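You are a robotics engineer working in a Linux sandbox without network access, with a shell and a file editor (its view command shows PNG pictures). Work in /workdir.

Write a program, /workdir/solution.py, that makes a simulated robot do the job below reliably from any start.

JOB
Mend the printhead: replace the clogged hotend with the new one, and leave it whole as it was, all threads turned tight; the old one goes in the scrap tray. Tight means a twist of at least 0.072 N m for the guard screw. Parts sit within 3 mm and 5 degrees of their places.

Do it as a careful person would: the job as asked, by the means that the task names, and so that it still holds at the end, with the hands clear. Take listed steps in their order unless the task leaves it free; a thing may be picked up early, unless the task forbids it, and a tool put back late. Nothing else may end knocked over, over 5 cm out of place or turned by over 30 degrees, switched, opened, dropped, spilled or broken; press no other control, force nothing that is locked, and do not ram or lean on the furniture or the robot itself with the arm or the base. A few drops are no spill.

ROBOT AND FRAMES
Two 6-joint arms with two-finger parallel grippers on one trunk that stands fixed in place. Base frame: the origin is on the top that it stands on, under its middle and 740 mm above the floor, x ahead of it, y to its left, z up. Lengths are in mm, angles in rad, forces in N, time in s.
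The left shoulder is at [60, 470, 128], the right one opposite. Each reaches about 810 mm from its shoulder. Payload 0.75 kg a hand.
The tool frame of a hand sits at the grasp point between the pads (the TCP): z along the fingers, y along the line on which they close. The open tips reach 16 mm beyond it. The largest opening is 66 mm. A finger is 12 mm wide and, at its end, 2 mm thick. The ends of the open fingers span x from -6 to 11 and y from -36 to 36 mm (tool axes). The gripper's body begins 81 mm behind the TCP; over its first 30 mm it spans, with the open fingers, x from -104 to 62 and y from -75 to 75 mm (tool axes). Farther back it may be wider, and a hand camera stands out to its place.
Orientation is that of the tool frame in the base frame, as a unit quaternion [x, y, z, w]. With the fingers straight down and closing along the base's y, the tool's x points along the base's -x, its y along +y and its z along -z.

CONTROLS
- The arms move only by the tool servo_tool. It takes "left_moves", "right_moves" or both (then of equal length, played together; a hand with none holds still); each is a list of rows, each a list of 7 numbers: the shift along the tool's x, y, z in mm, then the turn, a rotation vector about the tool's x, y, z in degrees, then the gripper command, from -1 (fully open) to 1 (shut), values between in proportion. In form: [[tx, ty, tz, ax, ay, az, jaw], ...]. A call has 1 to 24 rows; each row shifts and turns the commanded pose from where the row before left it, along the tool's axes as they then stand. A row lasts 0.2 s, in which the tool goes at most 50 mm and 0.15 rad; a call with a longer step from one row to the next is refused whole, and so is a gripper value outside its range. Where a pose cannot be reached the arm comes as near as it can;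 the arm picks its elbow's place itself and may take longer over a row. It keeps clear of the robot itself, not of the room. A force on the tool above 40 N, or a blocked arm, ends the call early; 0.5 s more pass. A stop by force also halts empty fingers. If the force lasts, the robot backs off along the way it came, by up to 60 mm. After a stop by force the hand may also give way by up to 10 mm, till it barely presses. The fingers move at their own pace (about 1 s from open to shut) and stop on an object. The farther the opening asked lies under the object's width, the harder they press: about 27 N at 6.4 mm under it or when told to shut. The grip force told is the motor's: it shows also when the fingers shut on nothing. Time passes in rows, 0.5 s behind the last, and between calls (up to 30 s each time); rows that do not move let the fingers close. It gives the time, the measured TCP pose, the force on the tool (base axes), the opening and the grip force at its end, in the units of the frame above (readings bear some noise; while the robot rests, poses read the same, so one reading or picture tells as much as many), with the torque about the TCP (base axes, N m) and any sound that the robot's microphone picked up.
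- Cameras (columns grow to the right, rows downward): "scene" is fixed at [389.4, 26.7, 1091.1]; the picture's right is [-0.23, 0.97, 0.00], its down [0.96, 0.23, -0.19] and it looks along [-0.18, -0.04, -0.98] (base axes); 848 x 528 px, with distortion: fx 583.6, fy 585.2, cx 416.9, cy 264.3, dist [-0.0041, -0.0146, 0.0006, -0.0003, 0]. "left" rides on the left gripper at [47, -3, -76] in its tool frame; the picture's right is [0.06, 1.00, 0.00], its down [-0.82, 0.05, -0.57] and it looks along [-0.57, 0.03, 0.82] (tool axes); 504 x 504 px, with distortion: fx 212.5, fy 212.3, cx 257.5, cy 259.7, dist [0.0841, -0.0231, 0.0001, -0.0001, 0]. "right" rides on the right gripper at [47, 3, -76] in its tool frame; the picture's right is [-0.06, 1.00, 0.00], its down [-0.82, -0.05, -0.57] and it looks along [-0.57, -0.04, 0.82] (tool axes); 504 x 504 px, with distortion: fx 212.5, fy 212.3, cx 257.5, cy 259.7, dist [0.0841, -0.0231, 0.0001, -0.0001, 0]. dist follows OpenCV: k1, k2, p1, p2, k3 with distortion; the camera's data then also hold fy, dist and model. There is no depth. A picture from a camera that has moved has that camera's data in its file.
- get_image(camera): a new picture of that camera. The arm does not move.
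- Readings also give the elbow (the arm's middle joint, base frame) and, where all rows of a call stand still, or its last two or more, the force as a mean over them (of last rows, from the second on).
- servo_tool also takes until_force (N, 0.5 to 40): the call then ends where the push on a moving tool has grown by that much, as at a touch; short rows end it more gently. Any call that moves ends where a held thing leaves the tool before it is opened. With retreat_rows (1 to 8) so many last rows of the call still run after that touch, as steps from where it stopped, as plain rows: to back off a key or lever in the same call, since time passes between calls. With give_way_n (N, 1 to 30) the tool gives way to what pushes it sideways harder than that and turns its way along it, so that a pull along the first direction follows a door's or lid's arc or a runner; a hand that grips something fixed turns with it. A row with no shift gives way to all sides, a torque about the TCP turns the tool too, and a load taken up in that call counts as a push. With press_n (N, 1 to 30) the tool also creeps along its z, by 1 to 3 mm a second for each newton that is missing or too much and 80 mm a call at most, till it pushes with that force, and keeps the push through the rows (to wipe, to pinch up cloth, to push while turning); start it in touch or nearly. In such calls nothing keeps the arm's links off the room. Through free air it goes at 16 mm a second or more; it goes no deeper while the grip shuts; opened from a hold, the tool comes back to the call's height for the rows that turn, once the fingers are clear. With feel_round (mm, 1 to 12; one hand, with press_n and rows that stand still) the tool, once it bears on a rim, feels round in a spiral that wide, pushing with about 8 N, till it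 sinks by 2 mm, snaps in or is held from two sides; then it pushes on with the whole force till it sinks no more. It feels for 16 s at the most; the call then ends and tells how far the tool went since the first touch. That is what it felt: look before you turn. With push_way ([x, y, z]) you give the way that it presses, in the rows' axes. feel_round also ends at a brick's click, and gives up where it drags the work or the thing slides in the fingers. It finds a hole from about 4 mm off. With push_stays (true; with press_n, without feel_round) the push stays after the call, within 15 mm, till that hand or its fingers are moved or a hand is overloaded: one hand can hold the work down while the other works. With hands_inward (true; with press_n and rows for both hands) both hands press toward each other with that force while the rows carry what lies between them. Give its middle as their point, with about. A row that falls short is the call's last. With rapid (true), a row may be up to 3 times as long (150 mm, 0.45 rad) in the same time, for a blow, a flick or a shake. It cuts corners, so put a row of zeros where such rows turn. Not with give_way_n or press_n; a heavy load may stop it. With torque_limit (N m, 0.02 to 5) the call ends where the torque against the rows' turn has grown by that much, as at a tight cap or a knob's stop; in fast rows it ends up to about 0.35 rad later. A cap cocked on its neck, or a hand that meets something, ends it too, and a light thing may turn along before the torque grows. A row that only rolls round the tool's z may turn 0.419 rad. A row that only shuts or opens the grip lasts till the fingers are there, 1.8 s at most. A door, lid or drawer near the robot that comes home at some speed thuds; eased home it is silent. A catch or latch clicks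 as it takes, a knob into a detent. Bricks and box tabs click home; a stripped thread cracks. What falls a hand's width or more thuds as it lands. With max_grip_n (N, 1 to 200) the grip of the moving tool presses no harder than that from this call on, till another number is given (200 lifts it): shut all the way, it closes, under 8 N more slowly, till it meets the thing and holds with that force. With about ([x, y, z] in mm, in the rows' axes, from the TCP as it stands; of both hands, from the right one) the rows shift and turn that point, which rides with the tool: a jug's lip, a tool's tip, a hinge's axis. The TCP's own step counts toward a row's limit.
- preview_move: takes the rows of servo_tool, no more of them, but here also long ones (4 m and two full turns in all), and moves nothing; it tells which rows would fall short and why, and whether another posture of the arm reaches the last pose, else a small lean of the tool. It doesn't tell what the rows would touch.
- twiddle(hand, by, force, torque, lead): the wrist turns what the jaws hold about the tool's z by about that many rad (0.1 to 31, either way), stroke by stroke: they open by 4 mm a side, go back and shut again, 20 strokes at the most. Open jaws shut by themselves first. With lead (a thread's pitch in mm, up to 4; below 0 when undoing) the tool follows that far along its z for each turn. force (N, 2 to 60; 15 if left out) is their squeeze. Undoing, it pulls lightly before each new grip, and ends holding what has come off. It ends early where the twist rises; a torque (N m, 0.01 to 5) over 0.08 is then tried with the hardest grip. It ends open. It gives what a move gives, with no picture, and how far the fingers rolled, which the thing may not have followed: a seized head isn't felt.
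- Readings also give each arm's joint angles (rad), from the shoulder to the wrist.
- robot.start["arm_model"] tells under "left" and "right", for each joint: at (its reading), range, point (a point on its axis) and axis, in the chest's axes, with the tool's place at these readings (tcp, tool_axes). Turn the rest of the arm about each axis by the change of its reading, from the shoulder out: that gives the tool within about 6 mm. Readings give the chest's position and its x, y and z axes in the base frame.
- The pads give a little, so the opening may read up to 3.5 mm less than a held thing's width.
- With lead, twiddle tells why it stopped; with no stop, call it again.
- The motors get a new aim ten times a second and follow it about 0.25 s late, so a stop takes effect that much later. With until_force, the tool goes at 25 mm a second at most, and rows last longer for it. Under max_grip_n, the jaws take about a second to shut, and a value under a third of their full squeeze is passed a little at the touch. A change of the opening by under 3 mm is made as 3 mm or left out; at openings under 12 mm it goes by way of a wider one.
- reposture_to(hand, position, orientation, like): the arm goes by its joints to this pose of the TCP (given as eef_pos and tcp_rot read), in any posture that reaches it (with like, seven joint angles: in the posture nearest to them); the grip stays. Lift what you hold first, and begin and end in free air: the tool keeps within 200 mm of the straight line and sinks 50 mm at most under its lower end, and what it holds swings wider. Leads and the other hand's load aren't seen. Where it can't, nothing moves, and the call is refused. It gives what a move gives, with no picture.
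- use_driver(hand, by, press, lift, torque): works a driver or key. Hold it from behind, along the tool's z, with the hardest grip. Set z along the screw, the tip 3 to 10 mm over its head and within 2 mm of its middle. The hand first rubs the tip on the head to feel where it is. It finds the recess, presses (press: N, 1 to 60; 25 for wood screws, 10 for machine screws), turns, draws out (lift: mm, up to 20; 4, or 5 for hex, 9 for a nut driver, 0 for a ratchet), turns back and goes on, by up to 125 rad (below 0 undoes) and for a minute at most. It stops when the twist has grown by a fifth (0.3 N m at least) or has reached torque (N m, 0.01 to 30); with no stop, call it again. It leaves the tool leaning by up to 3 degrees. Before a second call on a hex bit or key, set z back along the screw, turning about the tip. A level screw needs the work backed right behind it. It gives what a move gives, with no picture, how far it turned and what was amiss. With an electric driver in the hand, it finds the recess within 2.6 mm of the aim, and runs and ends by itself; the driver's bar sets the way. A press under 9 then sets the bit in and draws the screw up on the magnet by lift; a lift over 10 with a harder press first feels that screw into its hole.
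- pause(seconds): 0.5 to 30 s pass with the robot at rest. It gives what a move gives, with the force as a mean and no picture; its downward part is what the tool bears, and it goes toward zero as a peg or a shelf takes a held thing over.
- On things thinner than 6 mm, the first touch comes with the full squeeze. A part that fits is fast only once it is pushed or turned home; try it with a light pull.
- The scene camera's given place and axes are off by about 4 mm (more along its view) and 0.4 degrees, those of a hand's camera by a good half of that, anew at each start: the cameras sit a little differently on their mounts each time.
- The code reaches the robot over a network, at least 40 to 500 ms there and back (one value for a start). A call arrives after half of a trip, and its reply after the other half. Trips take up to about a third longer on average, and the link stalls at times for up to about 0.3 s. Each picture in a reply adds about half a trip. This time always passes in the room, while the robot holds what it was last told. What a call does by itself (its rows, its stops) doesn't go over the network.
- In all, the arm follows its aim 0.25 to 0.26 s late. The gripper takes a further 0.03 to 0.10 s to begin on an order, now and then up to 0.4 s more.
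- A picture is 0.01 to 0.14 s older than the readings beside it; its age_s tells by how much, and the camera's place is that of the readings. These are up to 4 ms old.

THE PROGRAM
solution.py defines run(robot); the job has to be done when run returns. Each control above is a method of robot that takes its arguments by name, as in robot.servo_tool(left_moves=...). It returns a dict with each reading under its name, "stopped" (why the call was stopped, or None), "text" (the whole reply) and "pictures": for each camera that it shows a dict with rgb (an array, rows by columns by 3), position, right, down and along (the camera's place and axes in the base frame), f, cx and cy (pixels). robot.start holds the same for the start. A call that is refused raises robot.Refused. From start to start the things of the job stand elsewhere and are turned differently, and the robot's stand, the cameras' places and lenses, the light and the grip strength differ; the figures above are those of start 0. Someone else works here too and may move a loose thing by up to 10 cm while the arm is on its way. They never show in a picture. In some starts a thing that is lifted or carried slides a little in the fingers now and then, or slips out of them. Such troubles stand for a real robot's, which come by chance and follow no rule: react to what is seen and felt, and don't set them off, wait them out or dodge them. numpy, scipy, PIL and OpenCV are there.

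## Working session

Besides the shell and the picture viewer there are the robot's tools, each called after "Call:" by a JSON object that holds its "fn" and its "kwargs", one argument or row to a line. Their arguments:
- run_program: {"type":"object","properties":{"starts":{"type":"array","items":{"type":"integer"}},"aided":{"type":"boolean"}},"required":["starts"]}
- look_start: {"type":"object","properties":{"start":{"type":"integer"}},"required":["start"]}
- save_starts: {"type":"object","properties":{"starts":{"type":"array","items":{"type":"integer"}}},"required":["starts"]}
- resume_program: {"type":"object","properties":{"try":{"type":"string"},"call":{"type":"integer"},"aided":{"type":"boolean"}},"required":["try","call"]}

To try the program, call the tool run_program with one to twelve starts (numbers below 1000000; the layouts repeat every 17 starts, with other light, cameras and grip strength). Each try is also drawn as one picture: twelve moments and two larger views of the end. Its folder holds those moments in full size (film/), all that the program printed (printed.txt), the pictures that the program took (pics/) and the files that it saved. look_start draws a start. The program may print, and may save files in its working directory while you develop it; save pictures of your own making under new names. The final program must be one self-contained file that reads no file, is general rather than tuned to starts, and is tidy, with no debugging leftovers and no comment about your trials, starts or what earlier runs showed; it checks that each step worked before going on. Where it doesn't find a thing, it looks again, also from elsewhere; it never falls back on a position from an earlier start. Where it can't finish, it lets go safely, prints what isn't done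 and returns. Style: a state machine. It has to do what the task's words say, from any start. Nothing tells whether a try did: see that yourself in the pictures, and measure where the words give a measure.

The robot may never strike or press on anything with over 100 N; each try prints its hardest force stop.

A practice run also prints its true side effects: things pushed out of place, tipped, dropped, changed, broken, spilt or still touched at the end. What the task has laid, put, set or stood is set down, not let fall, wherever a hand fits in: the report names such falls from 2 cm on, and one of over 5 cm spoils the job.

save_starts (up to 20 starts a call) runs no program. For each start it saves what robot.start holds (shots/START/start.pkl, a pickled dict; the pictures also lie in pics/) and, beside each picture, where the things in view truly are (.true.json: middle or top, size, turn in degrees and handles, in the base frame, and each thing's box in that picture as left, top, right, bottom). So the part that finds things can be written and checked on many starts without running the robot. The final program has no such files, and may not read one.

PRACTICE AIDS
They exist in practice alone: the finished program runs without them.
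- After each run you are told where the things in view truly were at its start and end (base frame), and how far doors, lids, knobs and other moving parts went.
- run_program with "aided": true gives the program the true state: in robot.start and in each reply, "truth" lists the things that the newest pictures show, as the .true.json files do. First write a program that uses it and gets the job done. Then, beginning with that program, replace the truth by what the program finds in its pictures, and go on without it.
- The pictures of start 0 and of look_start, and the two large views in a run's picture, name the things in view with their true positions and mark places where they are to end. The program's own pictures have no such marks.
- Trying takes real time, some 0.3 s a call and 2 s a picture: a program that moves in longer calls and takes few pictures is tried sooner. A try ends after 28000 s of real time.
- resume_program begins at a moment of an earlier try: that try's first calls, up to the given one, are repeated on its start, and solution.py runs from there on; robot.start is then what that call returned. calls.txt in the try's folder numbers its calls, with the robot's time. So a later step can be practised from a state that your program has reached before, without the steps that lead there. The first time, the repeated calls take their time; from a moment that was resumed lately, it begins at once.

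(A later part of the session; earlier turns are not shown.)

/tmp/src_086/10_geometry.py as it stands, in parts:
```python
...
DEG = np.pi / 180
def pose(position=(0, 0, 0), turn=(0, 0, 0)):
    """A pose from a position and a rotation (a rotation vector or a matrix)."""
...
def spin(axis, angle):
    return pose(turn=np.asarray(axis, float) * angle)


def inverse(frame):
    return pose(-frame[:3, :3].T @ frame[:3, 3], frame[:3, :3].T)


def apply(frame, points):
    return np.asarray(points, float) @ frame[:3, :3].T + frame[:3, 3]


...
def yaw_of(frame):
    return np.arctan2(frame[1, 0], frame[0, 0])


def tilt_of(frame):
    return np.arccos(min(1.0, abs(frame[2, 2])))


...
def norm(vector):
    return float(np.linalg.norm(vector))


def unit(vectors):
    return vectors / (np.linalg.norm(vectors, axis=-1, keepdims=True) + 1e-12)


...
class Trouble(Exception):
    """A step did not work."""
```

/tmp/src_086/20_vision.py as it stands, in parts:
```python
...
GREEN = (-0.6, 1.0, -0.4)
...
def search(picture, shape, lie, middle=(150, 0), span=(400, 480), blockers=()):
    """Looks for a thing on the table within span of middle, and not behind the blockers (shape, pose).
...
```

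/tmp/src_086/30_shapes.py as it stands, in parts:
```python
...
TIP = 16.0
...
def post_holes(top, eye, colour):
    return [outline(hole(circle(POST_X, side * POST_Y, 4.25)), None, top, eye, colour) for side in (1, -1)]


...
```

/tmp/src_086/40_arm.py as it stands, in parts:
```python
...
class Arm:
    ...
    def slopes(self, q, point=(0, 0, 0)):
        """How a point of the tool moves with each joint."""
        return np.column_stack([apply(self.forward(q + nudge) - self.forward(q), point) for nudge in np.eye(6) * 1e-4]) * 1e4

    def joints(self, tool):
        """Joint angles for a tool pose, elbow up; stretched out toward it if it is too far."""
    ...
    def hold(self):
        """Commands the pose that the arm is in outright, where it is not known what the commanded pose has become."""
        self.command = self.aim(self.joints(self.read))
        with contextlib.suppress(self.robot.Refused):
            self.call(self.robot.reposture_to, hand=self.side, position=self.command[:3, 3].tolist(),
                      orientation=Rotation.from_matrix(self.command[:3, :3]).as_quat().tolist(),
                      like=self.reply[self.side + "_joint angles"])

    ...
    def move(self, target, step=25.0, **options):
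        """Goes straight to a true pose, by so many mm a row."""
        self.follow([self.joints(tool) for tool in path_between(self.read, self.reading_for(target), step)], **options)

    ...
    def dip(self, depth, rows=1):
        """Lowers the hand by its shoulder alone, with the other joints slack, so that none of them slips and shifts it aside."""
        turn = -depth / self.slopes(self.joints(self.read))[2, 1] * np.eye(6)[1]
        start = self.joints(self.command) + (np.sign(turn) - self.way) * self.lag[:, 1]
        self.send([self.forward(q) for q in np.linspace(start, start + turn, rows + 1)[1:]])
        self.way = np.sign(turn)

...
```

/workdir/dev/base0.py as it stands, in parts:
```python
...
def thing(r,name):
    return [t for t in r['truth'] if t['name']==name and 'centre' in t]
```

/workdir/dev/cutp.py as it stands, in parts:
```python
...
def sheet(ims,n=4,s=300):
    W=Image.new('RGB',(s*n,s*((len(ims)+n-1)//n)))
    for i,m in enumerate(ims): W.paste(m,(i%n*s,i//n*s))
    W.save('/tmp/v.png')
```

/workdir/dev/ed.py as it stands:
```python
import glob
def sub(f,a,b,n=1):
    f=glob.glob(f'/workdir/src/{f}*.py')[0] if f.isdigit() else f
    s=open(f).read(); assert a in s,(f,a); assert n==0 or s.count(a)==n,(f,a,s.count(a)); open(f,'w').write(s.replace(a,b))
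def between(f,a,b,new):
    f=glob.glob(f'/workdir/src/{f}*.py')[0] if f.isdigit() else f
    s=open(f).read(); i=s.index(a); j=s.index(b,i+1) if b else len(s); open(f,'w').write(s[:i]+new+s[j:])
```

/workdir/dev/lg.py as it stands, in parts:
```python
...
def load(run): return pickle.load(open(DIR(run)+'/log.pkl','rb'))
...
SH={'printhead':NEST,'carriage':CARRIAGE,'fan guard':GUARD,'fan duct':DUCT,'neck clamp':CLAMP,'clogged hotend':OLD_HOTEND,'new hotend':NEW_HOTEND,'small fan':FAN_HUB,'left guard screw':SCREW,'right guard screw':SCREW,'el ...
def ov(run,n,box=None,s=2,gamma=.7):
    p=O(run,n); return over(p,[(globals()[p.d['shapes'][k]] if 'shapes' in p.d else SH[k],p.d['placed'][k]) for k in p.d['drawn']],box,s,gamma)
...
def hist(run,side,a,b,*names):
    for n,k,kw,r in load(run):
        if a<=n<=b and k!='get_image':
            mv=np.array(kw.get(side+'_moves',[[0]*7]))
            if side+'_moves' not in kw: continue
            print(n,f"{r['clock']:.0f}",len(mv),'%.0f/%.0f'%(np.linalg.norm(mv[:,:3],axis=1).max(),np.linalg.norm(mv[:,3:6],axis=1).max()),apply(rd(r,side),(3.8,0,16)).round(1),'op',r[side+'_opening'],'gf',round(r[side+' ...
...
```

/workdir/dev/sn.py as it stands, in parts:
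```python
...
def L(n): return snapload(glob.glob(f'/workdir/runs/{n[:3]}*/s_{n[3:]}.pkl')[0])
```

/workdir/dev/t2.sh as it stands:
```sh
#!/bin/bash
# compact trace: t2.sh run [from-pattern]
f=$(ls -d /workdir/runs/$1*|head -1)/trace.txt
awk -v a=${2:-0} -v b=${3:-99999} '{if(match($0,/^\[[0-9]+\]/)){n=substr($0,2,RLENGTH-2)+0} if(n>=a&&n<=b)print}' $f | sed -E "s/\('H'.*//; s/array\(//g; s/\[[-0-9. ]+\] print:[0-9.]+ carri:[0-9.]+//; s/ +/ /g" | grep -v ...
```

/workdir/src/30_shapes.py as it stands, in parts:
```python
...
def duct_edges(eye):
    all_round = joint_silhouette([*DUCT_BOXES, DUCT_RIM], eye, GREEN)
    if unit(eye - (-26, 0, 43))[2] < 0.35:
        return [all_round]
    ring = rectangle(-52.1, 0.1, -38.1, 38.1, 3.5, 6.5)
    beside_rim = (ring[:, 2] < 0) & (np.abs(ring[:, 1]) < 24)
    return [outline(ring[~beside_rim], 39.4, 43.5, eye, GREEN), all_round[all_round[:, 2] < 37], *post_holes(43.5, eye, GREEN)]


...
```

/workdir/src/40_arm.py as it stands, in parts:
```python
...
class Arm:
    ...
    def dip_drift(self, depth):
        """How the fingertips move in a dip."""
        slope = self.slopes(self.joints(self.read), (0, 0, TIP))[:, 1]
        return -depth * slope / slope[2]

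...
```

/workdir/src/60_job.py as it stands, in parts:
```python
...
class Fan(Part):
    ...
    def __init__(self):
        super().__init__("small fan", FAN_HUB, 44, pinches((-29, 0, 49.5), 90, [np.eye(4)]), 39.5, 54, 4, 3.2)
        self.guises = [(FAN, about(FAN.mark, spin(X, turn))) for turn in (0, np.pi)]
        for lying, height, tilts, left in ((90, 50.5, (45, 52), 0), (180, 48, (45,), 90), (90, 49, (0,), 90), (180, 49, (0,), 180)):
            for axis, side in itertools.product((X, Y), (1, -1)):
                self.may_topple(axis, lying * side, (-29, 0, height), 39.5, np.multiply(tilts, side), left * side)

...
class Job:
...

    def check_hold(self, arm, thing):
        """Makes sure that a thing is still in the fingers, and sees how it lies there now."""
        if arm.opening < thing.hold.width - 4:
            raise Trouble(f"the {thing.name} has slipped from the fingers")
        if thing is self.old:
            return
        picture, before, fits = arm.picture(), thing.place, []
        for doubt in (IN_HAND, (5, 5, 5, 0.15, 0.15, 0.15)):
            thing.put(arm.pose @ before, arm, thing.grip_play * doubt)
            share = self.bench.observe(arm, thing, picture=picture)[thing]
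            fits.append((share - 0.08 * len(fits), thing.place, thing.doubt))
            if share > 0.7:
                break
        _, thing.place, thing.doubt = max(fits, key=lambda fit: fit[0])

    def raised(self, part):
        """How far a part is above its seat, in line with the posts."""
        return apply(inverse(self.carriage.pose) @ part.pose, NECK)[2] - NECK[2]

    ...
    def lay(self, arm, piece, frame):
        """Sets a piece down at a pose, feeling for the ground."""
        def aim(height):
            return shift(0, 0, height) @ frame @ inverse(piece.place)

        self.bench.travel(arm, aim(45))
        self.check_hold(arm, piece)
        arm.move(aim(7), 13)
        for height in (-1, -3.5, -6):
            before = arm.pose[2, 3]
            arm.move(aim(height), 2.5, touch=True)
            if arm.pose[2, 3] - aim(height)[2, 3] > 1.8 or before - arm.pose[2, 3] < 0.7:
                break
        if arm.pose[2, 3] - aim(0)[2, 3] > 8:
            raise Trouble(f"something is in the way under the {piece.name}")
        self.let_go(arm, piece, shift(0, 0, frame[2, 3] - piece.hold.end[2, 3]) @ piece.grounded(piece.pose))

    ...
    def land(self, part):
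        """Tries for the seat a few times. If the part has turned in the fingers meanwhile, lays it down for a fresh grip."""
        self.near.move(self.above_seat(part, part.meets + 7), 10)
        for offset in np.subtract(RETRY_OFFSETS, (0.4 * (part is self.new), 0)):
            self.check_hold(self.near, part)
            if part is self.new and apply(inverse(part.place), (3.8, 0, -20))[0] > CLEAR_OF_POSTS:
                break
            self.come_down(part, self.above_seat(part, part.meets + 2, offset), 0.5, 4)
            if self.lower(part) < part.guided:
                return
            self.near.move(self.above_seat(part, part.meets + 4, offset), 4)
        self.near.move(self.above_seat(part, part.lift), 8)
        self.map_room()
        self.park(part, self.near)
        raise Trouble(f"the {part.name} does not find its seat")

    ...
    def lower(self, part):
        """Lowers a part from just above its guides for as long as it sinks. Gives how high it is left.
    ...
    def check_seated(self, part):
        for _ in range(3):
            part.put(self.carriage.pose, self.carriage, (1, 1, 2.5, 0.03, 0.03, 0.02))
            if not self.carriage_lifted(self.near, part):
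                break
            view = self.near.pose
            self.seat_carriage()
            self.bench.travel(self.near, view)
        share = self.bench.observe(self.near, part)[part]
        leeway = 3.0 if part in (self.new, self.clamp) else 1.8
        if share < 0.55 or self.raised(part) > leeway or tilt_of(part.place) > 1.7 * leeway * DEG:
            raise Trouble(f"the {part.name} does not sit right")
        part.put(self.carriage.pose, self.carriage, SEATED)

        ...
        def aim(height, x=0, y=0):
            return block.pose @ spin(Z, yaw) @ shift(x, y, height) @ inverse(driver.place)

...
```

```bash
cd /workdir && cat runs/086_start40/printed.txt; dev/t2.sh 086_start40 0 9999 170 | awk '/duct has slipped/{f=1} f' | grep -v "spot" | head -120 | cut -c1-150
```

```text
Trouble: the fan duct has slipped from the fingers
Trouble: stopped in row 1 (left hand): the held thing left the tool; the commanded pose is now the measured one
Trouble: stopped in row 3 (left hand): the held thing left the tool; the commanded pose is now the measured one
Trouble: the left hand cannot get at the fan duct
Trouble: the left hand cannot get at the fan duct
Trouble: the left hand cannot get at the fan duct
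Trouble: the left hand cannot get at the fan duct
Done: the new hotend is in, the guard screws are tight, and the clogged hotend lies in the scrap tray.
t 1568.0 calls 1077
[230] ## Trouble: the fan duct has slipped from the fingers
=== recover call 230 t=330
[231] t=331 > note_fall left fan duct
[231] t=331 > lose_fan
[233] t=333 > look_round
[236] !! thud None
=== duct_off call 240 t=339
[240] t=339 > park fan duct left
=== clamp_off call 240 t=339
[240] t=339 > take left neck clamp 0
[240] t=339 > park small fan left
[240] t=339 > lay left small fan 
[241] !! None stopped in row 1 (left hand): the held thing left the tool; the commanded pose is now the measured one
[242] ## Trouble: stopped in row 1 (left hand): the held thing left the tool; the commanded pose is now the measured one
=== recover call 242 t=353
[243] t=354 > note_fall left small fan
[246] t=357 > look_round
=== clamp_off call 253 t=361
[253] t=361 > take left neck clamp 0
[256] obs l hoten:0.86 clamp:0.88
[259] obs l hoten:0.67 clamp:0.95 
[261] t=386 > draw_off neck clamp
[270] obs l hoten:0.59 clamp:1.00 
[270] -> lifted [-2.5 -0.5 2.6 -1. 0.6 0.5] 
[273] obs l hoten:0.82 clamp:1.00 
 -> draw_off True
[273] t=405 > park neck clamp left
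[273] t=405 > lay left neck clamp 
[276] obs l - clamp:1.00 
[279] t=414 > let_go left neck clamp 
[284] obs l hoten:0.29 clamp:1.00 
=== old_out call 284 t=419
[291] t=426 > take left clogged hotend 1
[294] obs l hoten:0.36
[294] -> lifted [-3.1 -0.2 2.3 0. 1.5 0.4] 
[294] t=432 > seat_carriage
[297] obs l hoten:0.81
[297] -> lifted [-2.9 0.1 2.7 0.3 2. 0.3] 
[308] obs l hoten:0.19
[311] obs l hoten:0.38 
[314] t=459 > draw_off clogged hotend
[319] obs l hoten:0.64 
 -> draw_off True
=== scrap call 320 t=466
[320] t=466 > fetch right clogged hotend 
[320] t=466 > lay left clogged hotend 
[324] t=474 > let_go left clogged hotend 
[329] obs l hoten:0.52 
[330] t=486 > take right clogged hotend 4
[333] obs r - hoten:0.70 
[336] obs r - hoten:0.76 
[343] t=503 > place_in_tray
[346] obs r - tray:1.00 
[346] t=509 > lay right clogged hotend 
[351] t=515 > let_go right clogged hotend 
[357] obs r - tray:0.96 
[360] obs r - hoten:0.90 
=== new_in call 361 t=530
[361] t=530 > install new hotend
[361] t=530 > fetch left new hotend 
[364] obs r - hoten:0.72 
[371] t=540 > take left new hotend 2
[375] obs l - hoten:0.71 
[378] obs l - hoten:0.59 
[387] obs l - hoten:0.85 
[387] t=561 > lay left new hotend 
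[390] obs l - hoten:0.88 
[392] t=568 > let_go left new hotend 
[397] obs l - hoten:0.52 
[397] t=572 > take left new hotend 0
[401] obs l - hoten:0.82 
[404] obs l - hoten:0.82 
[411] !! None stopped in row 3 (left hand): the held thing left the tool; the commanded pose is now the measured one
[412] ## Trouble: stopped in row 3 (left hand): the held thing left the tool; the commanded pose is now the measured one
=== recover call 412 t=595
[413] t=595 > note_fall left new hotend
[416] t=599 > look_round
=== new_in call 423 t=606
[423] t=606 > install new hotend
[423] t=606 > fetch left new hotend 
[426] obs r hoten:0.81 
[426] t=625 > take left new hotend 0
[430] obs l - hoten:0.77 
[430] obs l - hoten:0.77 
[430] obs l - hoten:0.75 
[433] obs l - hoten:0.74 
[442] obs l - hoten:0.69 
[442] obs l - hoten:0.73 
[445] obs l hoten:0.77 
[445] t=652 > land new hotend
[448] obs l hoten:0.85 
[452] t=662 > lower new hotend
[455] obs l hoten:0.81 
[458] obs l hoten:0.85 
[461] obs l hoten:0.90 
 -> lower 1.5952901189777293
[461] t=668 > let_go left new hotend carriage
[464] t=672 > check_seated new hotend
[466] obs l hoten:0.82 
[468] obs l hoten:0.82 
=== clamp_on call 468 t=675
[468] t=675 > install neck clamp
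[468] t=675 > fetch left neck clamp 
[468] t=675 > take left neck clamp 0
[471] obs l hoten:0.78 clamp:1.00 
[474] obs l hoten:0.74 clamp:1.00 
[483] obs l - clamp:0.98 
[486] obs l hoten:0.69 clamp:0.88 
[486] t=698 > land neck clamp
[489] obs l hoten:0.72 clamp:0.92 
[493] t=706 > lower neck clamp
[495] !! None stopped in row 2 (left hand): it sank and bears again, or is held from two sides; the commanded pose is now the measured one
[498] obs l hoten:0.63 clamp:0.86 
 -> lower 0.18225654264307423
[498] t=723 > let_go left neck clamp carriage
[501] t=727 > check_seated neck clamp
[503] obs l hoten:0.74 clamp:0.90 
[505] obs l hoten:0.74 clamp:0.95 
=== duct_on call 505 t=730
[505] t=730 > install fan duct
```

```bash
cd /workdir && dev/t2.sh 086_start40 505 760 150 | grep -v "spot\|look_round\|=== recover" | head -70
```

```text
[505] obs l hoten:0.74 clamp:0.95 
=== duct_on call 505 t=730
[505] t=730 > install fan duct
[505] t=730 > fetch left fan duct 
[508] obs l - duct:0.72 
[515] t=740 > take left fan duct 4
[518] obs l - duct:0.85 
[518] obs l - duct:0.85 
[518] obs l - duct:0.87 
[518] ## Trouble: the left hand cannot get at the fan duct
=== duct_on call 529 t=755
[529] t=755 > install fan duct
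[529] t=755 > fetch left fan duct 
[532] obs l - duct:0.46 
[539] t=786 > take left fan duct 8
[542] obs l - duct:0.64 
[542] obs l - duct:0.67 
[542] obs l - duct:0.68 
[542] ## Trouble: the left hand cannot get at the fan duct
=== duct_on call 553 t=809
[553] t=809 > install fan duct
[553] t=809 > fetch left fan duct 
[556] obs l - duct:0.67 
[563] t=837 > take left fan duct 4
[566] obs l - duct:0.74 
[566] obs l - duct:0.76 
[566] obs l - duct:0.77 
[566] ## Trouble: the left hand cannot get at the fan duct
=== duct_on call 577 t=852
[577] t=852 > install fan duct
[577] t=852 > fetch left fan duct 
[580] obs l - duct:0.55 
[587] t=881 > take left fan duct 8
[590] obs l - duct:0.65 
[590] obs l - duct:0.66 
[590] obs l - duct:0.70 
[590] ## Trouble: the left hand cannot get at the fan duct
=== duct_on call 601 t=905
[601] t=905 > install fan duct
[601] t=905 > fetch left fan duct 
[604] obs l - duct:0.61 
[611] t=933 > take left fan duct 4
[614] obs l - duct:0.84 
[614] obs l - duct:0.84 
[614] obs l - duct:0.83 
[617] obs l - duct:0.83 
[624] obs l - duct:0.75 est[213.4 234.9 50.7] true[230. 234. 51.] y-167.8/12.0 t0.2/179 
[624] t=949 > lay left fan duct 
[628] obs l - duct:0.87 est[328.7 345.1 70. ] true[345. 343. 71.] y-77.2/-79.0 t81.2/83
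[631] t=969 > let_go left fan duct 
[636] obs l - duct:0.81 est[326.6 345.5 23.6] true[344. 344. 25.] y-76.0/-80.0 t82.3/86
[639] obs l - duct:0.75 est[325.5 345.2 23.6] true[344. 344. 25.] y-77.7/-80.0 t83.8/86
[646] t=987 > take left fan duct 3
[649] obs l - duct:0.83 est[326.5 345.5 26. ] true[344. 344. 25.] y-96.3/-80.0 t86.4/86
[652] obs l - duct:0.74 est[326.9 345.4 26.7] true[344. 344. 25.] y-94.2/-80.0 t86.1/86
[657] obs l - duct:0.42 est[325.5 345. 61.8] true[339. 344. 62.] y-94.6/-80.0 t85.6/92
[657] obs l - duct:0.69 est[323.4 343.9 63.8] true[339. 344. 62.] y176.0/-80.0 t88.8/92
[657] t=1001 > lay left fan duct 
[660] obs l hoten:0.70 clamp:1.00 duct:0.67 est[168.1 210.4 66.7] true[181. 211. 67.] y-43.1/-36.0 t22.6/23 
[660] obs l - print:0.44 carri:0.64 hoten:0.70 clamp:1.00 duct:0.57 est[168.2 210.8 66.6] true[181. 211. 67.] y-43.1/-36.0 t22.8/23 
[662] t=1014 > let_go left fan duct 
[667] obs l - print:0.04 carri:0.24 hoten:0.58 clamp:0.73 duct:0.63 est[171. 211.3 20.3] true[185. 209. 19.] y-41.7/-41.0 t0.4/0 
[670] obs l - duct:0.90 est[169.1 209.7 19.6] true[185. 209. 19.] y-40.5/-41.0 t0.6/0 
[670] t=1030 > take left fan duct 0
[673] obs l - duct:1.00 est[169.1 209.5 19. ] true[185. 209. 19.] y-40.1/-41.0 t0.6/0 
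[676] obs l - duct:0.98 est[168.9 209.5 19.3] true[185. 209. 19.] y-40.0/-41.0 t0.5/0 
[683] obs l - duct:0.92 est[171. 211.2 54.9] true[186. 211. 55.] y-40.1/-41.0 t0.8/1 
[686] obs l hoten:0.00 clamp:0.38 duct:0.92 est[96.4 68.4 89.3] true[110. 69. 89.] y-89.2/-90.0 t0.4/0 
[686] t=1048 > land fan duct
[689] obs l hoten:0.00 clamp:0.00 duct:0.96 est[95.9 70. 48.7] true[110. 71. 49.] y-89.4/-90.0 t0.3/0 
```

```bash
cd /workdir && cat runs/086_start34/printed.txt;  dev/t2.sh 086_start34 1050 1260 150 | grep -v "spot\|look_round\|=== recover" | tail -40
```

```text
Trouble: the fan duct is not where it was
Trouble: stopped in row 6 (right hand): the held thing left the tool; the commanded pose is now the measured one
Trouble: stopped in row 1 (left hand): the held thing left the tool; the commanded pose is now the measured one
Trouble: the new hotend does not sit right
Trouble: the new hotend does not sit right
Trouble: the new hotend does not find its seat
Trouble: the new hotend does not find its seat
Trouble: the new hotend does not find its seat
Trouble: the new hotend does not find its seat
Trouble: the new hotend does not find its seat
Trouble: the right hand cannot get at the small fan
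stopped
t 1490.1 calls 1251
[1174] obs r - duct:0.55 fan:0.00 est[ -22.1 -284.5 18.9] true[ -23. -284. 19.] y-32.4/148.0 t0.1/0 
[1177] obs r - duct:0.90 fan:0.12 est[ -22.3 -284.5 18.8] true[ -23. -284. 19.] y147.7/148.0 t0.1/0 
[1186] obs r - duct:0.94 fan:0.00 
[1189] obs r hoten:0.00 clamp:0.12 duct:0.91 fan:0.19 
[1189] t=1374 > land fan duct
[1192] obs r hoten:0.00 clamp:0.12 duct:0.79 fan:0.12 
[1193] t=1379 > lower fan duct
[1198] obs r hoten:0.38 clamp:0.06 duct:0.90 fan:0.12 
 -> lower 0.20487628849750195
[1198] t=1400 > let_go right fan duct carriage
[1201] t=1404 > check_seated fan duct
[1203] obs r hoten:0.71 clamp:0.00 duct:0.83 fan:0.12 
[1205] obs r hoten:0.71 clamp:0.00 duct:0.81 fan:0.19 
=== fan_on call 1205 t=1406
[1207] obs r hoten:0.67 clamp:0.00 duct:0.88 fan:0.19 
[1210] obs r hoten:0.46 clamp:0.09 duct:0.78 fan:0.00 
[1210] t=1411 > lose_fan
[1211] t=1411 > install small fan
[1211] t=1411 > fetch right small fan 
[1214] obs r hoten:0.00 clamp:0.85 duct:0.79 fan:0.62 
[1214] obs r hoten:0.00 clamp:0.85 duct:0.82 fan:0.62 
[1221] t=1442 > take right small fan 14
[1224] obs r hoten:0.00 clamp:0.00 duct:0.00 fan:0.57 
[1224] obs r hoten:0.00 clamp:0.00 duct:0.00 fan:0.84 
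[1224] obs r hoten:0.00 clamp:0.00 duct:0.00 fan:0.84 
[1224] obs r hoten:0.00 clamp:0.00 duct:0.00 fan:0.72 
[1224] ## Trouble: the right hand cannot get at the small fan
=== fan_on call 1235 t=1460
[1235] t=1460 > install small fan
[1235] t=1460 > fetch right small fan 
[1238] obs r hoten:0.12 clamp:0.90 duct:0.79 fan:0.62 
[1238] obs r hoten:0.12 clamp:0.90 duct:0.82 fan:0.62 
[1245] t=1482 > take right small fan 14
[1248] obs r hoten:0.00 clamp:0.00 duct:0.00 fan:0.82 
[1248] obs r hoten:0.00 clamp:0.00 duct:0.00 fan:0.53 
[1248] obs r hoten:0.00 clamp:0.00 duct:0.00 fan:0.61 
[1251] obs r - fan:0.57 
[1251] ## stopped
=== end call 1251 t=1490
[1251] ## t 1490.1 calls 1251
```

```bash
cd /workdir && dev/t2.sh 086_start34 0 1180 150 | grep "===\|##\|thud\|duct:.*est.*true" | cut -c1-140 | head -70; python3 -c "
import sys; sys.path.insert(0,'dev')
from lg import *
ims=[ov('086_start40',n,None,1) for n in (508,518,532,542)]+[ov('086_start34',n,None,1) for n in (1214,1224,1248,1251)]
sheet(ims,4,'/tmp/v.png')
"
```

```text
=== survey call 0 t=0
=== calibrate call 12 t=17
=== unscrew call 48 t=72
=== take_driver call 48 t=72
[73] obs r hoten:0.43 clamp:0.38 duct:0.70 fan:0.25 guard:0.73 screw:0.80 drive:0.78 est[ 120.6 -139.7 69.5] true[ 121. -139. 70.] y95.7/Non
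[77] obs r hoten:0.00 clamp:0.82 duct:0.64 fan:0.00 guard:0.79 screw:0.80 drive:0.72 est[ 121. -139.3 69.7] true[ 121. -138. 70.] y95.7/None
[81] obs r hoten:0.00 clamp:0.82 duct:0.64 fan:0.00 guard:0.74 drive:0.79 est[ 119.5 -139.5 63.8] true[ 119. -138. 64.] y95.8/None t0.8/[0.0
[84] obs r hoten:0.00 clamp:0.79 duct:0.67 fan:0.00 guard:0.71 drive:0.79 est[ 119.9 -139.6 64.3] true[ 120. -139. 64.] y95.9/None t1.0/[0.0
[96] obs r hoten:0.00 clamp:0.79 duct:0.67 fan:0.00 guard:0.74 drive:0.68 est[ 117.5 -142. 66.8] true[ 117. -140. 67.] y97.5/None t2.3/[0.04
[107] obs r hoten:0.70 clamp:0.38 duct:0.68 fan:0.00 guard:0.83 screw:0.65 drive:0.79 est[ 117.5 -201.5 67.4] true[ 118. -201. 67.] y95.2/No
[111] obs r hoten:0.12 clamp:0.81 duct:0.67 fan:0.00 guard:0.79 screw:0.65 drive:0.70 est[ 118.2 -201.5 69.4] true[ 118. -201. 69.] y95.2/No
[116] obs r hoten:0.00 clamp:0.72 duct:0.66 fan:0.00 guard:0.81 drive:0.75 est[ 120.3 -199.4 62.5] true[ 120. -198. 62.] y94.9/None t0.3/[0.
[121] obs r hoten:0.00 clamp:0.88 duct:0.61 fan:0.00 guard:0.83 drive:0.72 est[ 118.7 -201.3 67.6] true[ 118. -200. 67.] y95.4/None t1.1/[0.
[133] obs r hoten:0.00 clamp:0.75 duct:0.67 fan:0.00 guard:0.83 drive:0.79 est[ 120.5 -202.4 69.9] true[ 120. -201. 70.] y96.7/None t1.5/[0.
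=== take_driver call 136 t=192
=== stow_driver call 136 t=192
[158] obs r hoten:0.69 clamp:0.38 duct:1.00 fan:0.00 guard:0.84 screw:0.50 screw:0.95 est[ 138.4 -170.6 54. ] true[ 138. -170. 54.] y90.8/91
[161] obs r hoten:0.00 clamp:0.69 duct:0.79 fan:0.88 guard:0.80 screw:0.75 screw:0.80 est[ 138.2 -170.1 53.5] true[ 138. -170. 54.] y90.8/91
=== guard_off call 161 t=230
[174] obs r hoten:0.00 clamp:0.25 duct:0.75 fan:0.69 guard:0.89 est[ 138.5 -170.3 53.7] true[ 138. -170. 54.] y90.8/91.0 t0.3/0 
[179] obs r hoten:0.00 clamp:0.38 duct:0.00 fan:0.00 guard:0.87 est[ 138.4 -171. 55.6] true[ 137. -170. 56.] y91.0/91.0 t0.2/0 
[183] obs r hoten:0.00 clamp:0.12 duct:0.92 fan:0.00 guard:0.93 est[ 138.1 -170.6 63.2] true[ 137. -170. 63.] y91.1/91.0 t0.5/1 
[186] obs r hoten:0.00 clamp:0.00 duct:0.83 fan:0.00 guard:0.93 est[ 138.2 -170.8 71.6] true[ 137. -170. 72.] y91.1/91.0 t0.7/1 
[197] obs r hoten:0.47 clamp:0.44 duct:0.72 fan:0.88 guard:0.93 est[ 179.7 -302.9 3.3] true[ 179. -302. 3.] y89.7/90.0 t0.1/0 
=== duct_off call 197 t=271
[203] obs r hoten:0.00 clamp:0.05 duct:0.70 fan:1.00 est[ 138.6 -170.3 29.5] true[ 138. -170. 29.] y90.4/91.0 t0.3/0 
[211] obs r hoten:0.00 clamp:0.00 duct:0.88 fan:1.00 est[ 139.3 -170. 47.4] true[ 139. -169. 47.] y90.3/90.0 t1.3/1 
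[214] obs r hoten:0.00 clamp:0.38 duct:0.90 fan:1.00 est[ 138.8 -170.8 83.8] true[ 138. -170. 83.] y90.2/90.0 t1.0/1 
[217] obs r hoten:0.00 clamp:0.97 duct:0.90 fan:1.00 est[ -0.3 -275.3 64. ] true[ -1. -275. 63.] y135.1/135.0 t0.3/1 
[224] obs r hoten:0.00 clamp:0.97 duct:0.12 fan:0.12 est[ -0.5 -270.4 19. ] true[ -23. -284. 19.] y135.0/148.0 t0.0/0 
[224] ## Trouble: the fan duct is not where it was
=== recover call 224 t=306
=== duct_off call 235 t=317
=== clamp_off call 235 t=317
=== old_out call 265 t=359
[287] ## Trouble: stopped in row 6 (right hand): the held thing left the tool; the commanded pose is now the measured one
=== recover call 287 t=384
=== old_out call 298 t=396
=== scrap call 320 t=426
[345] ## Trouble: stopped in row 1 (left hand): the held thing left the tool; the commanded pose is now the measured one
=== recover call 345 t=460
=== scrap call 356 t=471
=== new_in call 390 t=527
[470] ## Trouble: the new hotend does not sit right
=== recover call 470 t=618
=== new_in call 481 t=630
[524] ## Trouble: the new hotend does not sit right
=== recover call 524 t=678
=== new_in call 535 t=690
[633] ## Trouble: the new hotend does not find its seat
=== recover call 633 t=788
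=== new_in call 644 t=800
[755] ## Trouble: the new hotend does not find its seat
=== recover call 755 t=913
=== new_in call 766 t=925
[866] ## Trouble: the new hotend does not find its seat
=== recover call 866 t=1023
=== new_in call 877 t=1035
[979] ## Trouble: the new hotend does not find its seat
=== recover call 979 t=1138
=== new_in call 990 t=1150
[1097] ## Trouble: the new hotend does not find its seat
=== recover call 1097 t=1258
=== new_in call 1108 t=1270
=== clamp_on call 1130 t=1304
=== duct_on call 1168 t=1350
[1171] obs r - duct:0.78 fan:0.12 est[ -22.2 -284.6 18.4] true[ -23. -284. 19.] y147.4/148.0 t0.1/0 
[1174] obs r - duct:0.90 fan:0.06 est[ -22.1 -284.6 18.8] true[ -23. -284. 19.] y147.8/148.0 t0.1/0 
[1174] obs r - duct:0.88 fan:0.06 est[ -22.1 -284.6 18.8] true[ -23. -284. 19.] y147.7/148.0 t0.2/0 
[1174] obs r - duct:0.55 fan:0.00 est[ -22.1 -284.5 18.9] true[ -23. -284. 19.] y-32.4/148.0 t0.1/0 
```

View /tmp/v.png

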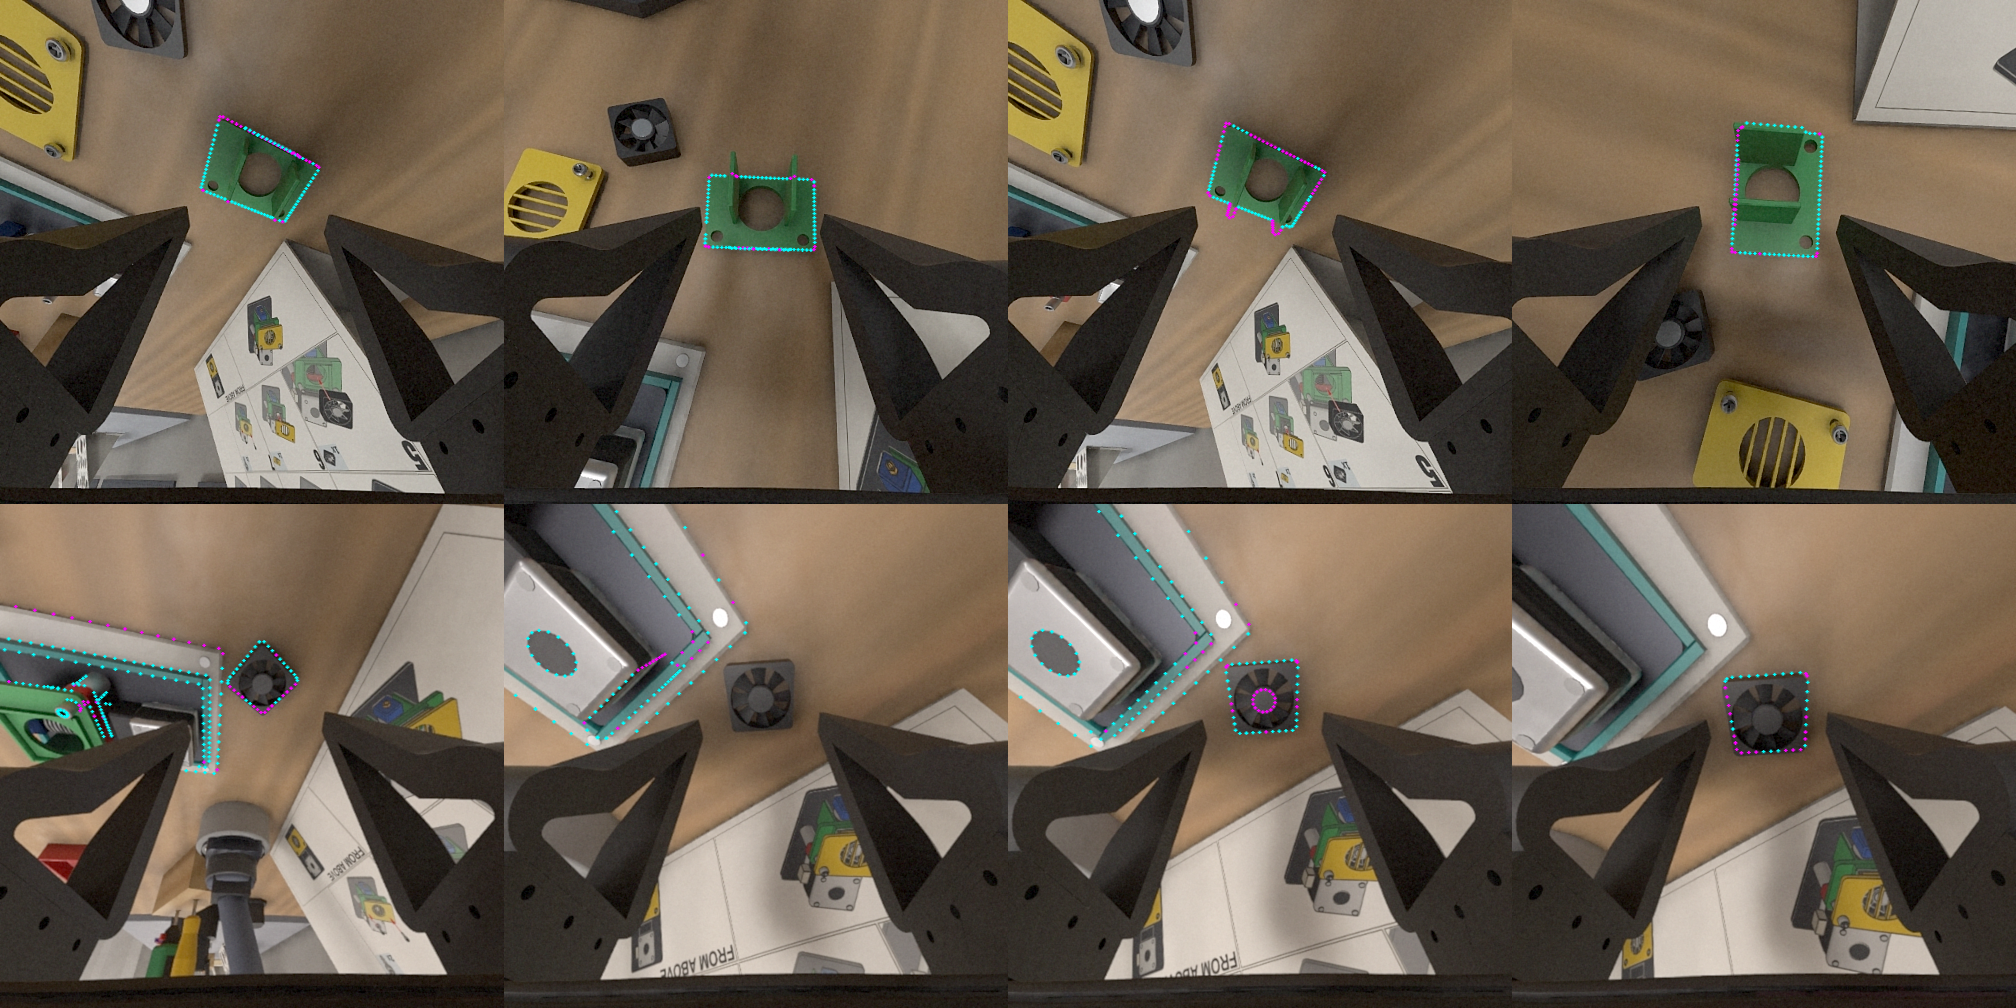

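```bash
cd /workdir && python3 -c "
import sys; sys.path.insert(0,'dev')
from lg import *
hist('086_start34','right',212,224,'duct','small fan')
"; grep -n "def outline" -A22 src/20_vision.py;  grep -n "def hole" -A5 src/20_vision.py
```

```text
212 291 5 8/1 [ 140.3 -169.8   99.3] op 45.0 gf 22 [ 1 -1 -6]   (138, -170, 83, 90, 1) (141, -171, 103, 90, 1)
215 296 12 33/7 [   0.  -273.    81.1] op 45.0 gf 22 [0 1 4]   (-1, -275, 64, 135, 1) (2, -273, 84, 135, 1)
218 299 3 13/1 [   0.8 -270.    46.4] op 39.0 gf 22 [ 1 -1 19]   (-22, -285, 20, 148, 3) (3, -271, 43, 135, 3)
219 301 5 3/0 [  -0.1 -268.2   41.1] op 39.5 gf 22 [ 2 -5 33]   (-22, -284, 21, 148, 4) (3, -270, 43, 135, 4)
220 301 1 9/1 [  -0.1 -268.1   41.1] op 39.3 gf 21 [ 1 -1 15]   (-22, -284, 21, 148, 4) (3, -270, 43, 135, 4)
221 303 2 0/0 [  -0.1 -268.6   41.2] op 54.3 gf 0 [ 1 -2 -1]   (-23, -284, 19, 148, 0) (2, -271, 43, 135, 0)
222 304 4 20/1 [   0.4 -269.5   84. ] op 54.3 gf 0 [ 2 -1 -6]   (-23, -284, 19, 148, 0) (2, -271, 43, 135, 0)
92:def outline(ring, low, high, eye, colour):
93-    """The outline of an upright prism as seen from eye; a foot or top given as None is left out."""
94-    facing = ((eye[:2] - ring[:, :2]) * ring[:, 2:]).sum(1) > 0
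95-    height = np.where(facing, np.nan if low is None else low, np.nan if high is None else high)
96-    ring, height = ring[~np.isnan(height)], height[~np.isnan(height)]
97-    outward = np.c_[ring[:, 2:], np.zeros(len(ring))]
98-    return edges(np.c_[ring[:, :2], height], outward, np.cross(outward, Z), colour)
99-
100-
101-def silhouette(box, radius, eye, colour, step=4.0):
102-    """The outline, as seen from eye, of a box (x0, x1, y0, y1, z0, z1) whose edges are rounded."""
103-    core = np.reshape(box, (3, 2)) + (radius, -radius)
104-    rows = [np.zeros((0, 12))]
105-    for run, first, second in ((0, 1, 2), (1, 2, 0), (2, 0, 1)):
106-        low, high = core[run]
107-        count = int((high - low) / step)
108-        for a, b in ((0, 0), (0, 1), (1, 0), (1, 1)):
109-            out_a, out_b = np.eye(3)[first] * (2 * a - 1), np.eye(3)[second] * (2 * b - 1)
110-            points = np.zeros((count, 3))
111-            points[:, run] = low + (np.arange(count) + 0.5) * (high - low) / max(count, 1)
112-            points[:, first], points[:, second] = core[first, a], core[second, b]
113-            normal = unit(np.cross(np.eye(3)[run], points - eye))
114-            normal *= np.where(normal @ (out_a + out_b) < 0, -1, 1)[:, None]
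83:def hole(ring):
84-    return ring * (1, 1, -1, -1)
85-
86-
87-def edges(points, outward, along, colour):
88-    """Rows of edge samples: point, direction off the thing, direction along the edge, colour."""
```

```bash
cd /workdir && cat > dev/cs.py <<'E'
import sys,re,os; sys.path.insert(0,'/workdir/dev')
from lg import *
res={}
for d in sorted(glob.glob('/workdir/runs/08[06]*')):
    run=os.path.basename(d); L=open(d+'/trace.txt').read().split('\n')
    for i,l in enumerate(L):
        m=re.search(r'> check_seated (.*)',l)
        if not m: continue
        name=m.group(1).strip(); n=None
        for k in L[i+1:i+12]:
            if k.startswith('===') or '##' in k or '> install' in k or 'inspect' in k or 'look_round' in k or 'map_room' in k: break
            mm=re.match(r'\[(\d+)\] obs',k)
            if mm: n=int(mm.group(1))
        f=d+f'/o_{n}.pkl'
        if n and os.path.exists(f):
            D=pickle.load(open(f,'rb')); P=D['placed']
            if name in P and 'carriage' in P:
                rel=inverse(P['carriage'])@P[name]; mk=SH[name].mark
                res.setdefault(name,[]).append((round(float(norm((apply(rel,mk)-mk)[:2])),1),round(float(yaw_of(rel)/DEG),1),run[-2:]))
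for k,v in res.items(): print(k,sorted(v)[::-1][:8],len(v))
E
python3 dev/cs.py
```

```text
new hotend [(1.2, -0.6, '20'), (0.9, -0.3, '41'), (0.9, -0.3, '36'), (0.9, -0.8, '42'), (0.8, -0.1, '40'), (0.8, -0.7, '35'), (0.7, -0.1, '28'), (0.7, -0.3, '33')] 24
neck clamp [(2.3, -2.1, '22'), (1.0, -0.0, '39'), (0.8, 0.1, '36'), (0.7, 0.3, '40'), (0.7, -0.5, '42'), (0.6, 0.3, '31'), (0.6, 0.1, '41'), (0.6, 0.1, '35')] 20
fan duct [(2.2, -1.2, '39'), (1.3, 1.1, '40'), (1.1, 0.6, '34'), (0.9, 0.2, '18'), (0.9, -0.1, '38'), (0.8, -0.2, '22'), (0.8, -0.3, '36'), (0.8, -0.4, '41')] 17
fan guard [(1.5, -0.0, '38'), (1.3, 0.4, '44'), (1.1, 0.3, '31'), (1.1, -0.0, '32'), (1.0, 0.6, '42'), (1.0, 0.3, '44'), (1.0, 0.3, '42'), (1.0, 0.2, '33')] 32
small fan [(0.4, 0.6, '40'), (0.0, 0.0, '39')] 2
```

```bash
cd /workdir && sed -i 's/round(float(yaw_of(rel)\/DEG),1),run/run/; s/round(float(norm((apply(rel,mk)-mk)\[:2\])),1)/round(float(tilt_of(rel)\/DEG),1)/' dev/cs.py && python3 dev/cs.py && python3 - <<'E'
import sys; sys.path.insert(0,'dev')
from ed import *
sub('30','''    if unit(eye - (-26, 0, 43))[2] < 0.35:
        return [all_round]
''','''    above = unit(eye - (-26, 0, 43))[2]
    if above < 0.35:
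        return [all_round] + (post_holes(39.6, eye, GREEN) if above < -0.35 else [])
''')
sub('60','''            if self.lower(part) < part.guided:
                return
''','''            if self.lower(part) < part.guided and (part is self.new or tilt_of(part.pose) < 5 * DEG):
                return
''')
sub('60','''        if arm.opening < thing.hold.width - 4:
            raise Trouble(f"the {thing.name} has slipped from the fingers")
        if thing is self.old:
            return
''','''        self.check_grip(arm, thing)
        if thing in (self.old, self.fan):  # too dark to be told from the fingers
            return
''')
sub('60','''    def check_hold(self, arm, thing):
        """Makes sure that a thing is still in the fingers, and sees how it lies there now."""
''','''    def check_grip(self, arm, thing):
        if arm.opening < thing.hold.width - 4:
            raise Trouble(f"the {thing.name} has slipped from the fingers")

    def check_hold(self, arm, thing):
        """Makes sure that a thing is still in the fingers, and sees how it lies there now."""
''')
sub('60','''            before = arm.pose[2, 3]
            arm.move(aim(height), 2.5, touch=True)
''','''            self.check_grip(arm, piece)
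            before = arm.pose[2, 3]
            arm.move(aim(height), 2.5, touch=True)
''')
sub('60','39.5, 54, 4, 3.2)','39.5, 54, 4, 2.5)')
E
grep -n "def tilt_of" -A4 src/10_geometry.py; for r in runs/08[06]_start*; do awk '/=== clamp_on/{f=1} /=== duct_on/{f=0} f' $r/trace.txt | grep -- "-> lower" | awk '{printf "%.1f ",$3}'; done
```

```text
new hotend [(4.4, '20'), (3.8, '34'), (3.1, '34'), (2.1, '20'), (2.1, '18'), (1.6, '18'), (1.4, '40'), (1.2, '35')] 24
neck clamp [(1.1, '18'), (0.9, '40'), (0.7, '43'), (0.7, '22'), (0.6, '38'), (0.6, '34'), (0.6, '30'), (0.6, '22')] 20
fan duct [(2.7, '39'), (1.1, '34'), (1.1, '33'), (0.9, '44'), (0.8, '38'), (0.8, '30'), (0.5, '22'), (0.5, '18')] 17
fan guard [(1.1, '38'), (1.1, '29'), (1.1, '29'), (1.0, '29'), (0.8, '29'), (0.8, '29'), (0.7, '40'), (0.7, '38')] 32
small fan [(1.1, '40'), (0.0, '39')] 2
56:def tilt_of(frame):
57-    return np.arccos(min(1.0, abs(frame[2, 2])))
58-
59-
60-def wrap(angle):
0.6 17.6 6.7 -0.8 -0.2 0.6 0.6 0.3 2.5 -0.3 -0.3 0.2 -0.1 -0.6 -0.4 -0.1 0.2 -0.2 -0.1 0.2 
```

```bash
cd /workdir && python3 - <<'E'
import sys; sys.path.insert(0,'dev')
from ed import *
sub('60','''        leeway = 3.0 if part in (self.new, self.clamp) else 1.8
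        if share < 0.55 or self.raised(part) > leeway or tilt_of(part.place) > 1.7 * leeway * DEG:
''','''        gap, tilt = (3.0, 5) if part in (self.new, self.clamp) else (1.8, 2.2)
        if share < 0.55 or self.raised(part) > gap or tilt_of(part.place) > tilt * DEG:
''')
sub('40','''        """How the fingertips move in a dip."""
        slope = self.slopes(self.joints(self.read), (0, 0, TIP))[:, 1]
''','''        """How the fingertips move in a dip, in which the elbow and the wrist creep along a little."""
        slope = self.slopes(self.joints(self.read), (0, 0, TIP)) @ (0, 1, 0.2, 0, 0.2, 0)
''')
E
cat > /tmp/scr.py <<'E'
import sys,os; sys.path.insert(0,'/workdir/dev')
from lg import *
for d in sorted(glob.glob('/workdir/runs/0[4-8]*')):
    if not os.path.exists(d+'/log.pkl'): continue
    try: L=pickle.load(open(d+'/log.pkl','rb'))
    except Exception: continue
    first=last=None
    for n,k,kw,r in L:
        T=r.get('truth',[]) if isinstance(r,dict) else []
        g=[t for t in T if t['name']=='fan guard' and 'centre' in t]
        for t in T:
            if 'screw' in t['name'] and 'guard' in t['name'] and t.get('tilt',0)>30 and g:
                rel=spin(Z,-(g[0]['yaw']+90)*DEG)[:3,:3]@(np.array(t['centre'])-g[0]['centre'])
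                last=(n,rel.round().astype(int).tolist(),'t',t['tilt'],'z',t['centre'][2],'gz',g[0]['centre'][2]); first=first or last
    if first: print(os.path.basename(d),first,last)
E
python3 /tmp/scr.py
```

```text
040_start2 (337, [-9, 76, -20], 't', 63, 'z', 36.0, 'gz', 56.0) (405, [-13, 77, -50], 't', 75, 'z', 4.0, 'gz', 54.0)
066_start0 (549, [19, 29, 3], 't', 31, 'z', 60.0, 'gz', 57.0) (549, [19, 29, 3], 't', 31, 'z', 60.0, 'gz', 57.0)
067_start11 (200, [18, 29, 4], 't', 32, 'z', 7.0, 'gz', 3.0) (842, [15, -115, -49], 't', 76, 'z', 4.0, 'gz', 53.0)
067_start4 (251, [5, 7, -35], 't', 80, 'z', 231.0, 'gz', 266.0) (255, [44, -59, -523], 't', 92, 'z', 99.0, 'gz', 622.0)
070_start11 (313, [24, 15, 10], 't', 179, 'z', 69.0, 'gz', 59.0) (504, [24, 16, 10], 't', 180, 'z', 75.0, 'gz', 65.0)
075_start11 (607, [20, 31, 1], 't', 33, 'z', 60.0, 'gz', 59.0) (621, [20, 31, -1], 't', 34, 'z', 59.0, 'gz', 60.0)
076_start11 (497, [137, 119, -69], 't', 76, 'z', 4.0, 'gz', 73.0) (537, [98, -97, -318], 't', 76, 'z', 4.0, 'gz', 322.0)
077_start11 (272, [20, -29, 1], 't', 33, 'z', 60.0, 'gz', 59.0) (315, [21, -29, 5], 't', 36, 'z', 65.0, 'gz', 60.0)
078_start4 (281, [18, 30, -5], 't', 37, 'z', 58.0, 'gz', 63.0) (281, [18, 30, -5], 't', 37, 'z', 58.0, 'gz', 63.0)
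079_start25 (267, [20, 31, 3], 't', 35, 'z', 7.0, 'gz', 4.0) (553, [20, -29, 4], 't', 34, 'z', 7.0, 'gz', 3.0)
080_start18 (657, [72, -101, -53], 't', 180, 'z', 7.0, 'gz', 60.0) (798, [-186, -241, 4], 't', 180, 'z', 7.0, 'gz', 3.0)
080_start30 (193, [18, -29, 4], 't', 31, 'z', 7.0, 'gz', 3.0) (478, [19, -29, 4], 't', 35, 'z', 7.0, 'gz', 3.0)
080_start44 (1054, [20, -32, 4], 't', 36, 'z', 64.0, 'gz', 60.0) (1054, [20, -32, 4], 't', 36, 'z', 64.0, 'gz', 60.0)
086_start40 (856, [21, -29, 1], 't', 31, 'z', 60.0, 'gz', 59.0) (858, [19, -30, 3], 't', 36, 'z', 60.0, 'gz', 57.0)
086_start43 (481, [21, 23, 8], 't', 89, 'z', 68.0, 'gz', 60.0) (685, [21, 26, 6], 't', 63, 'z', 9.0, 'gz', 3.0)
```

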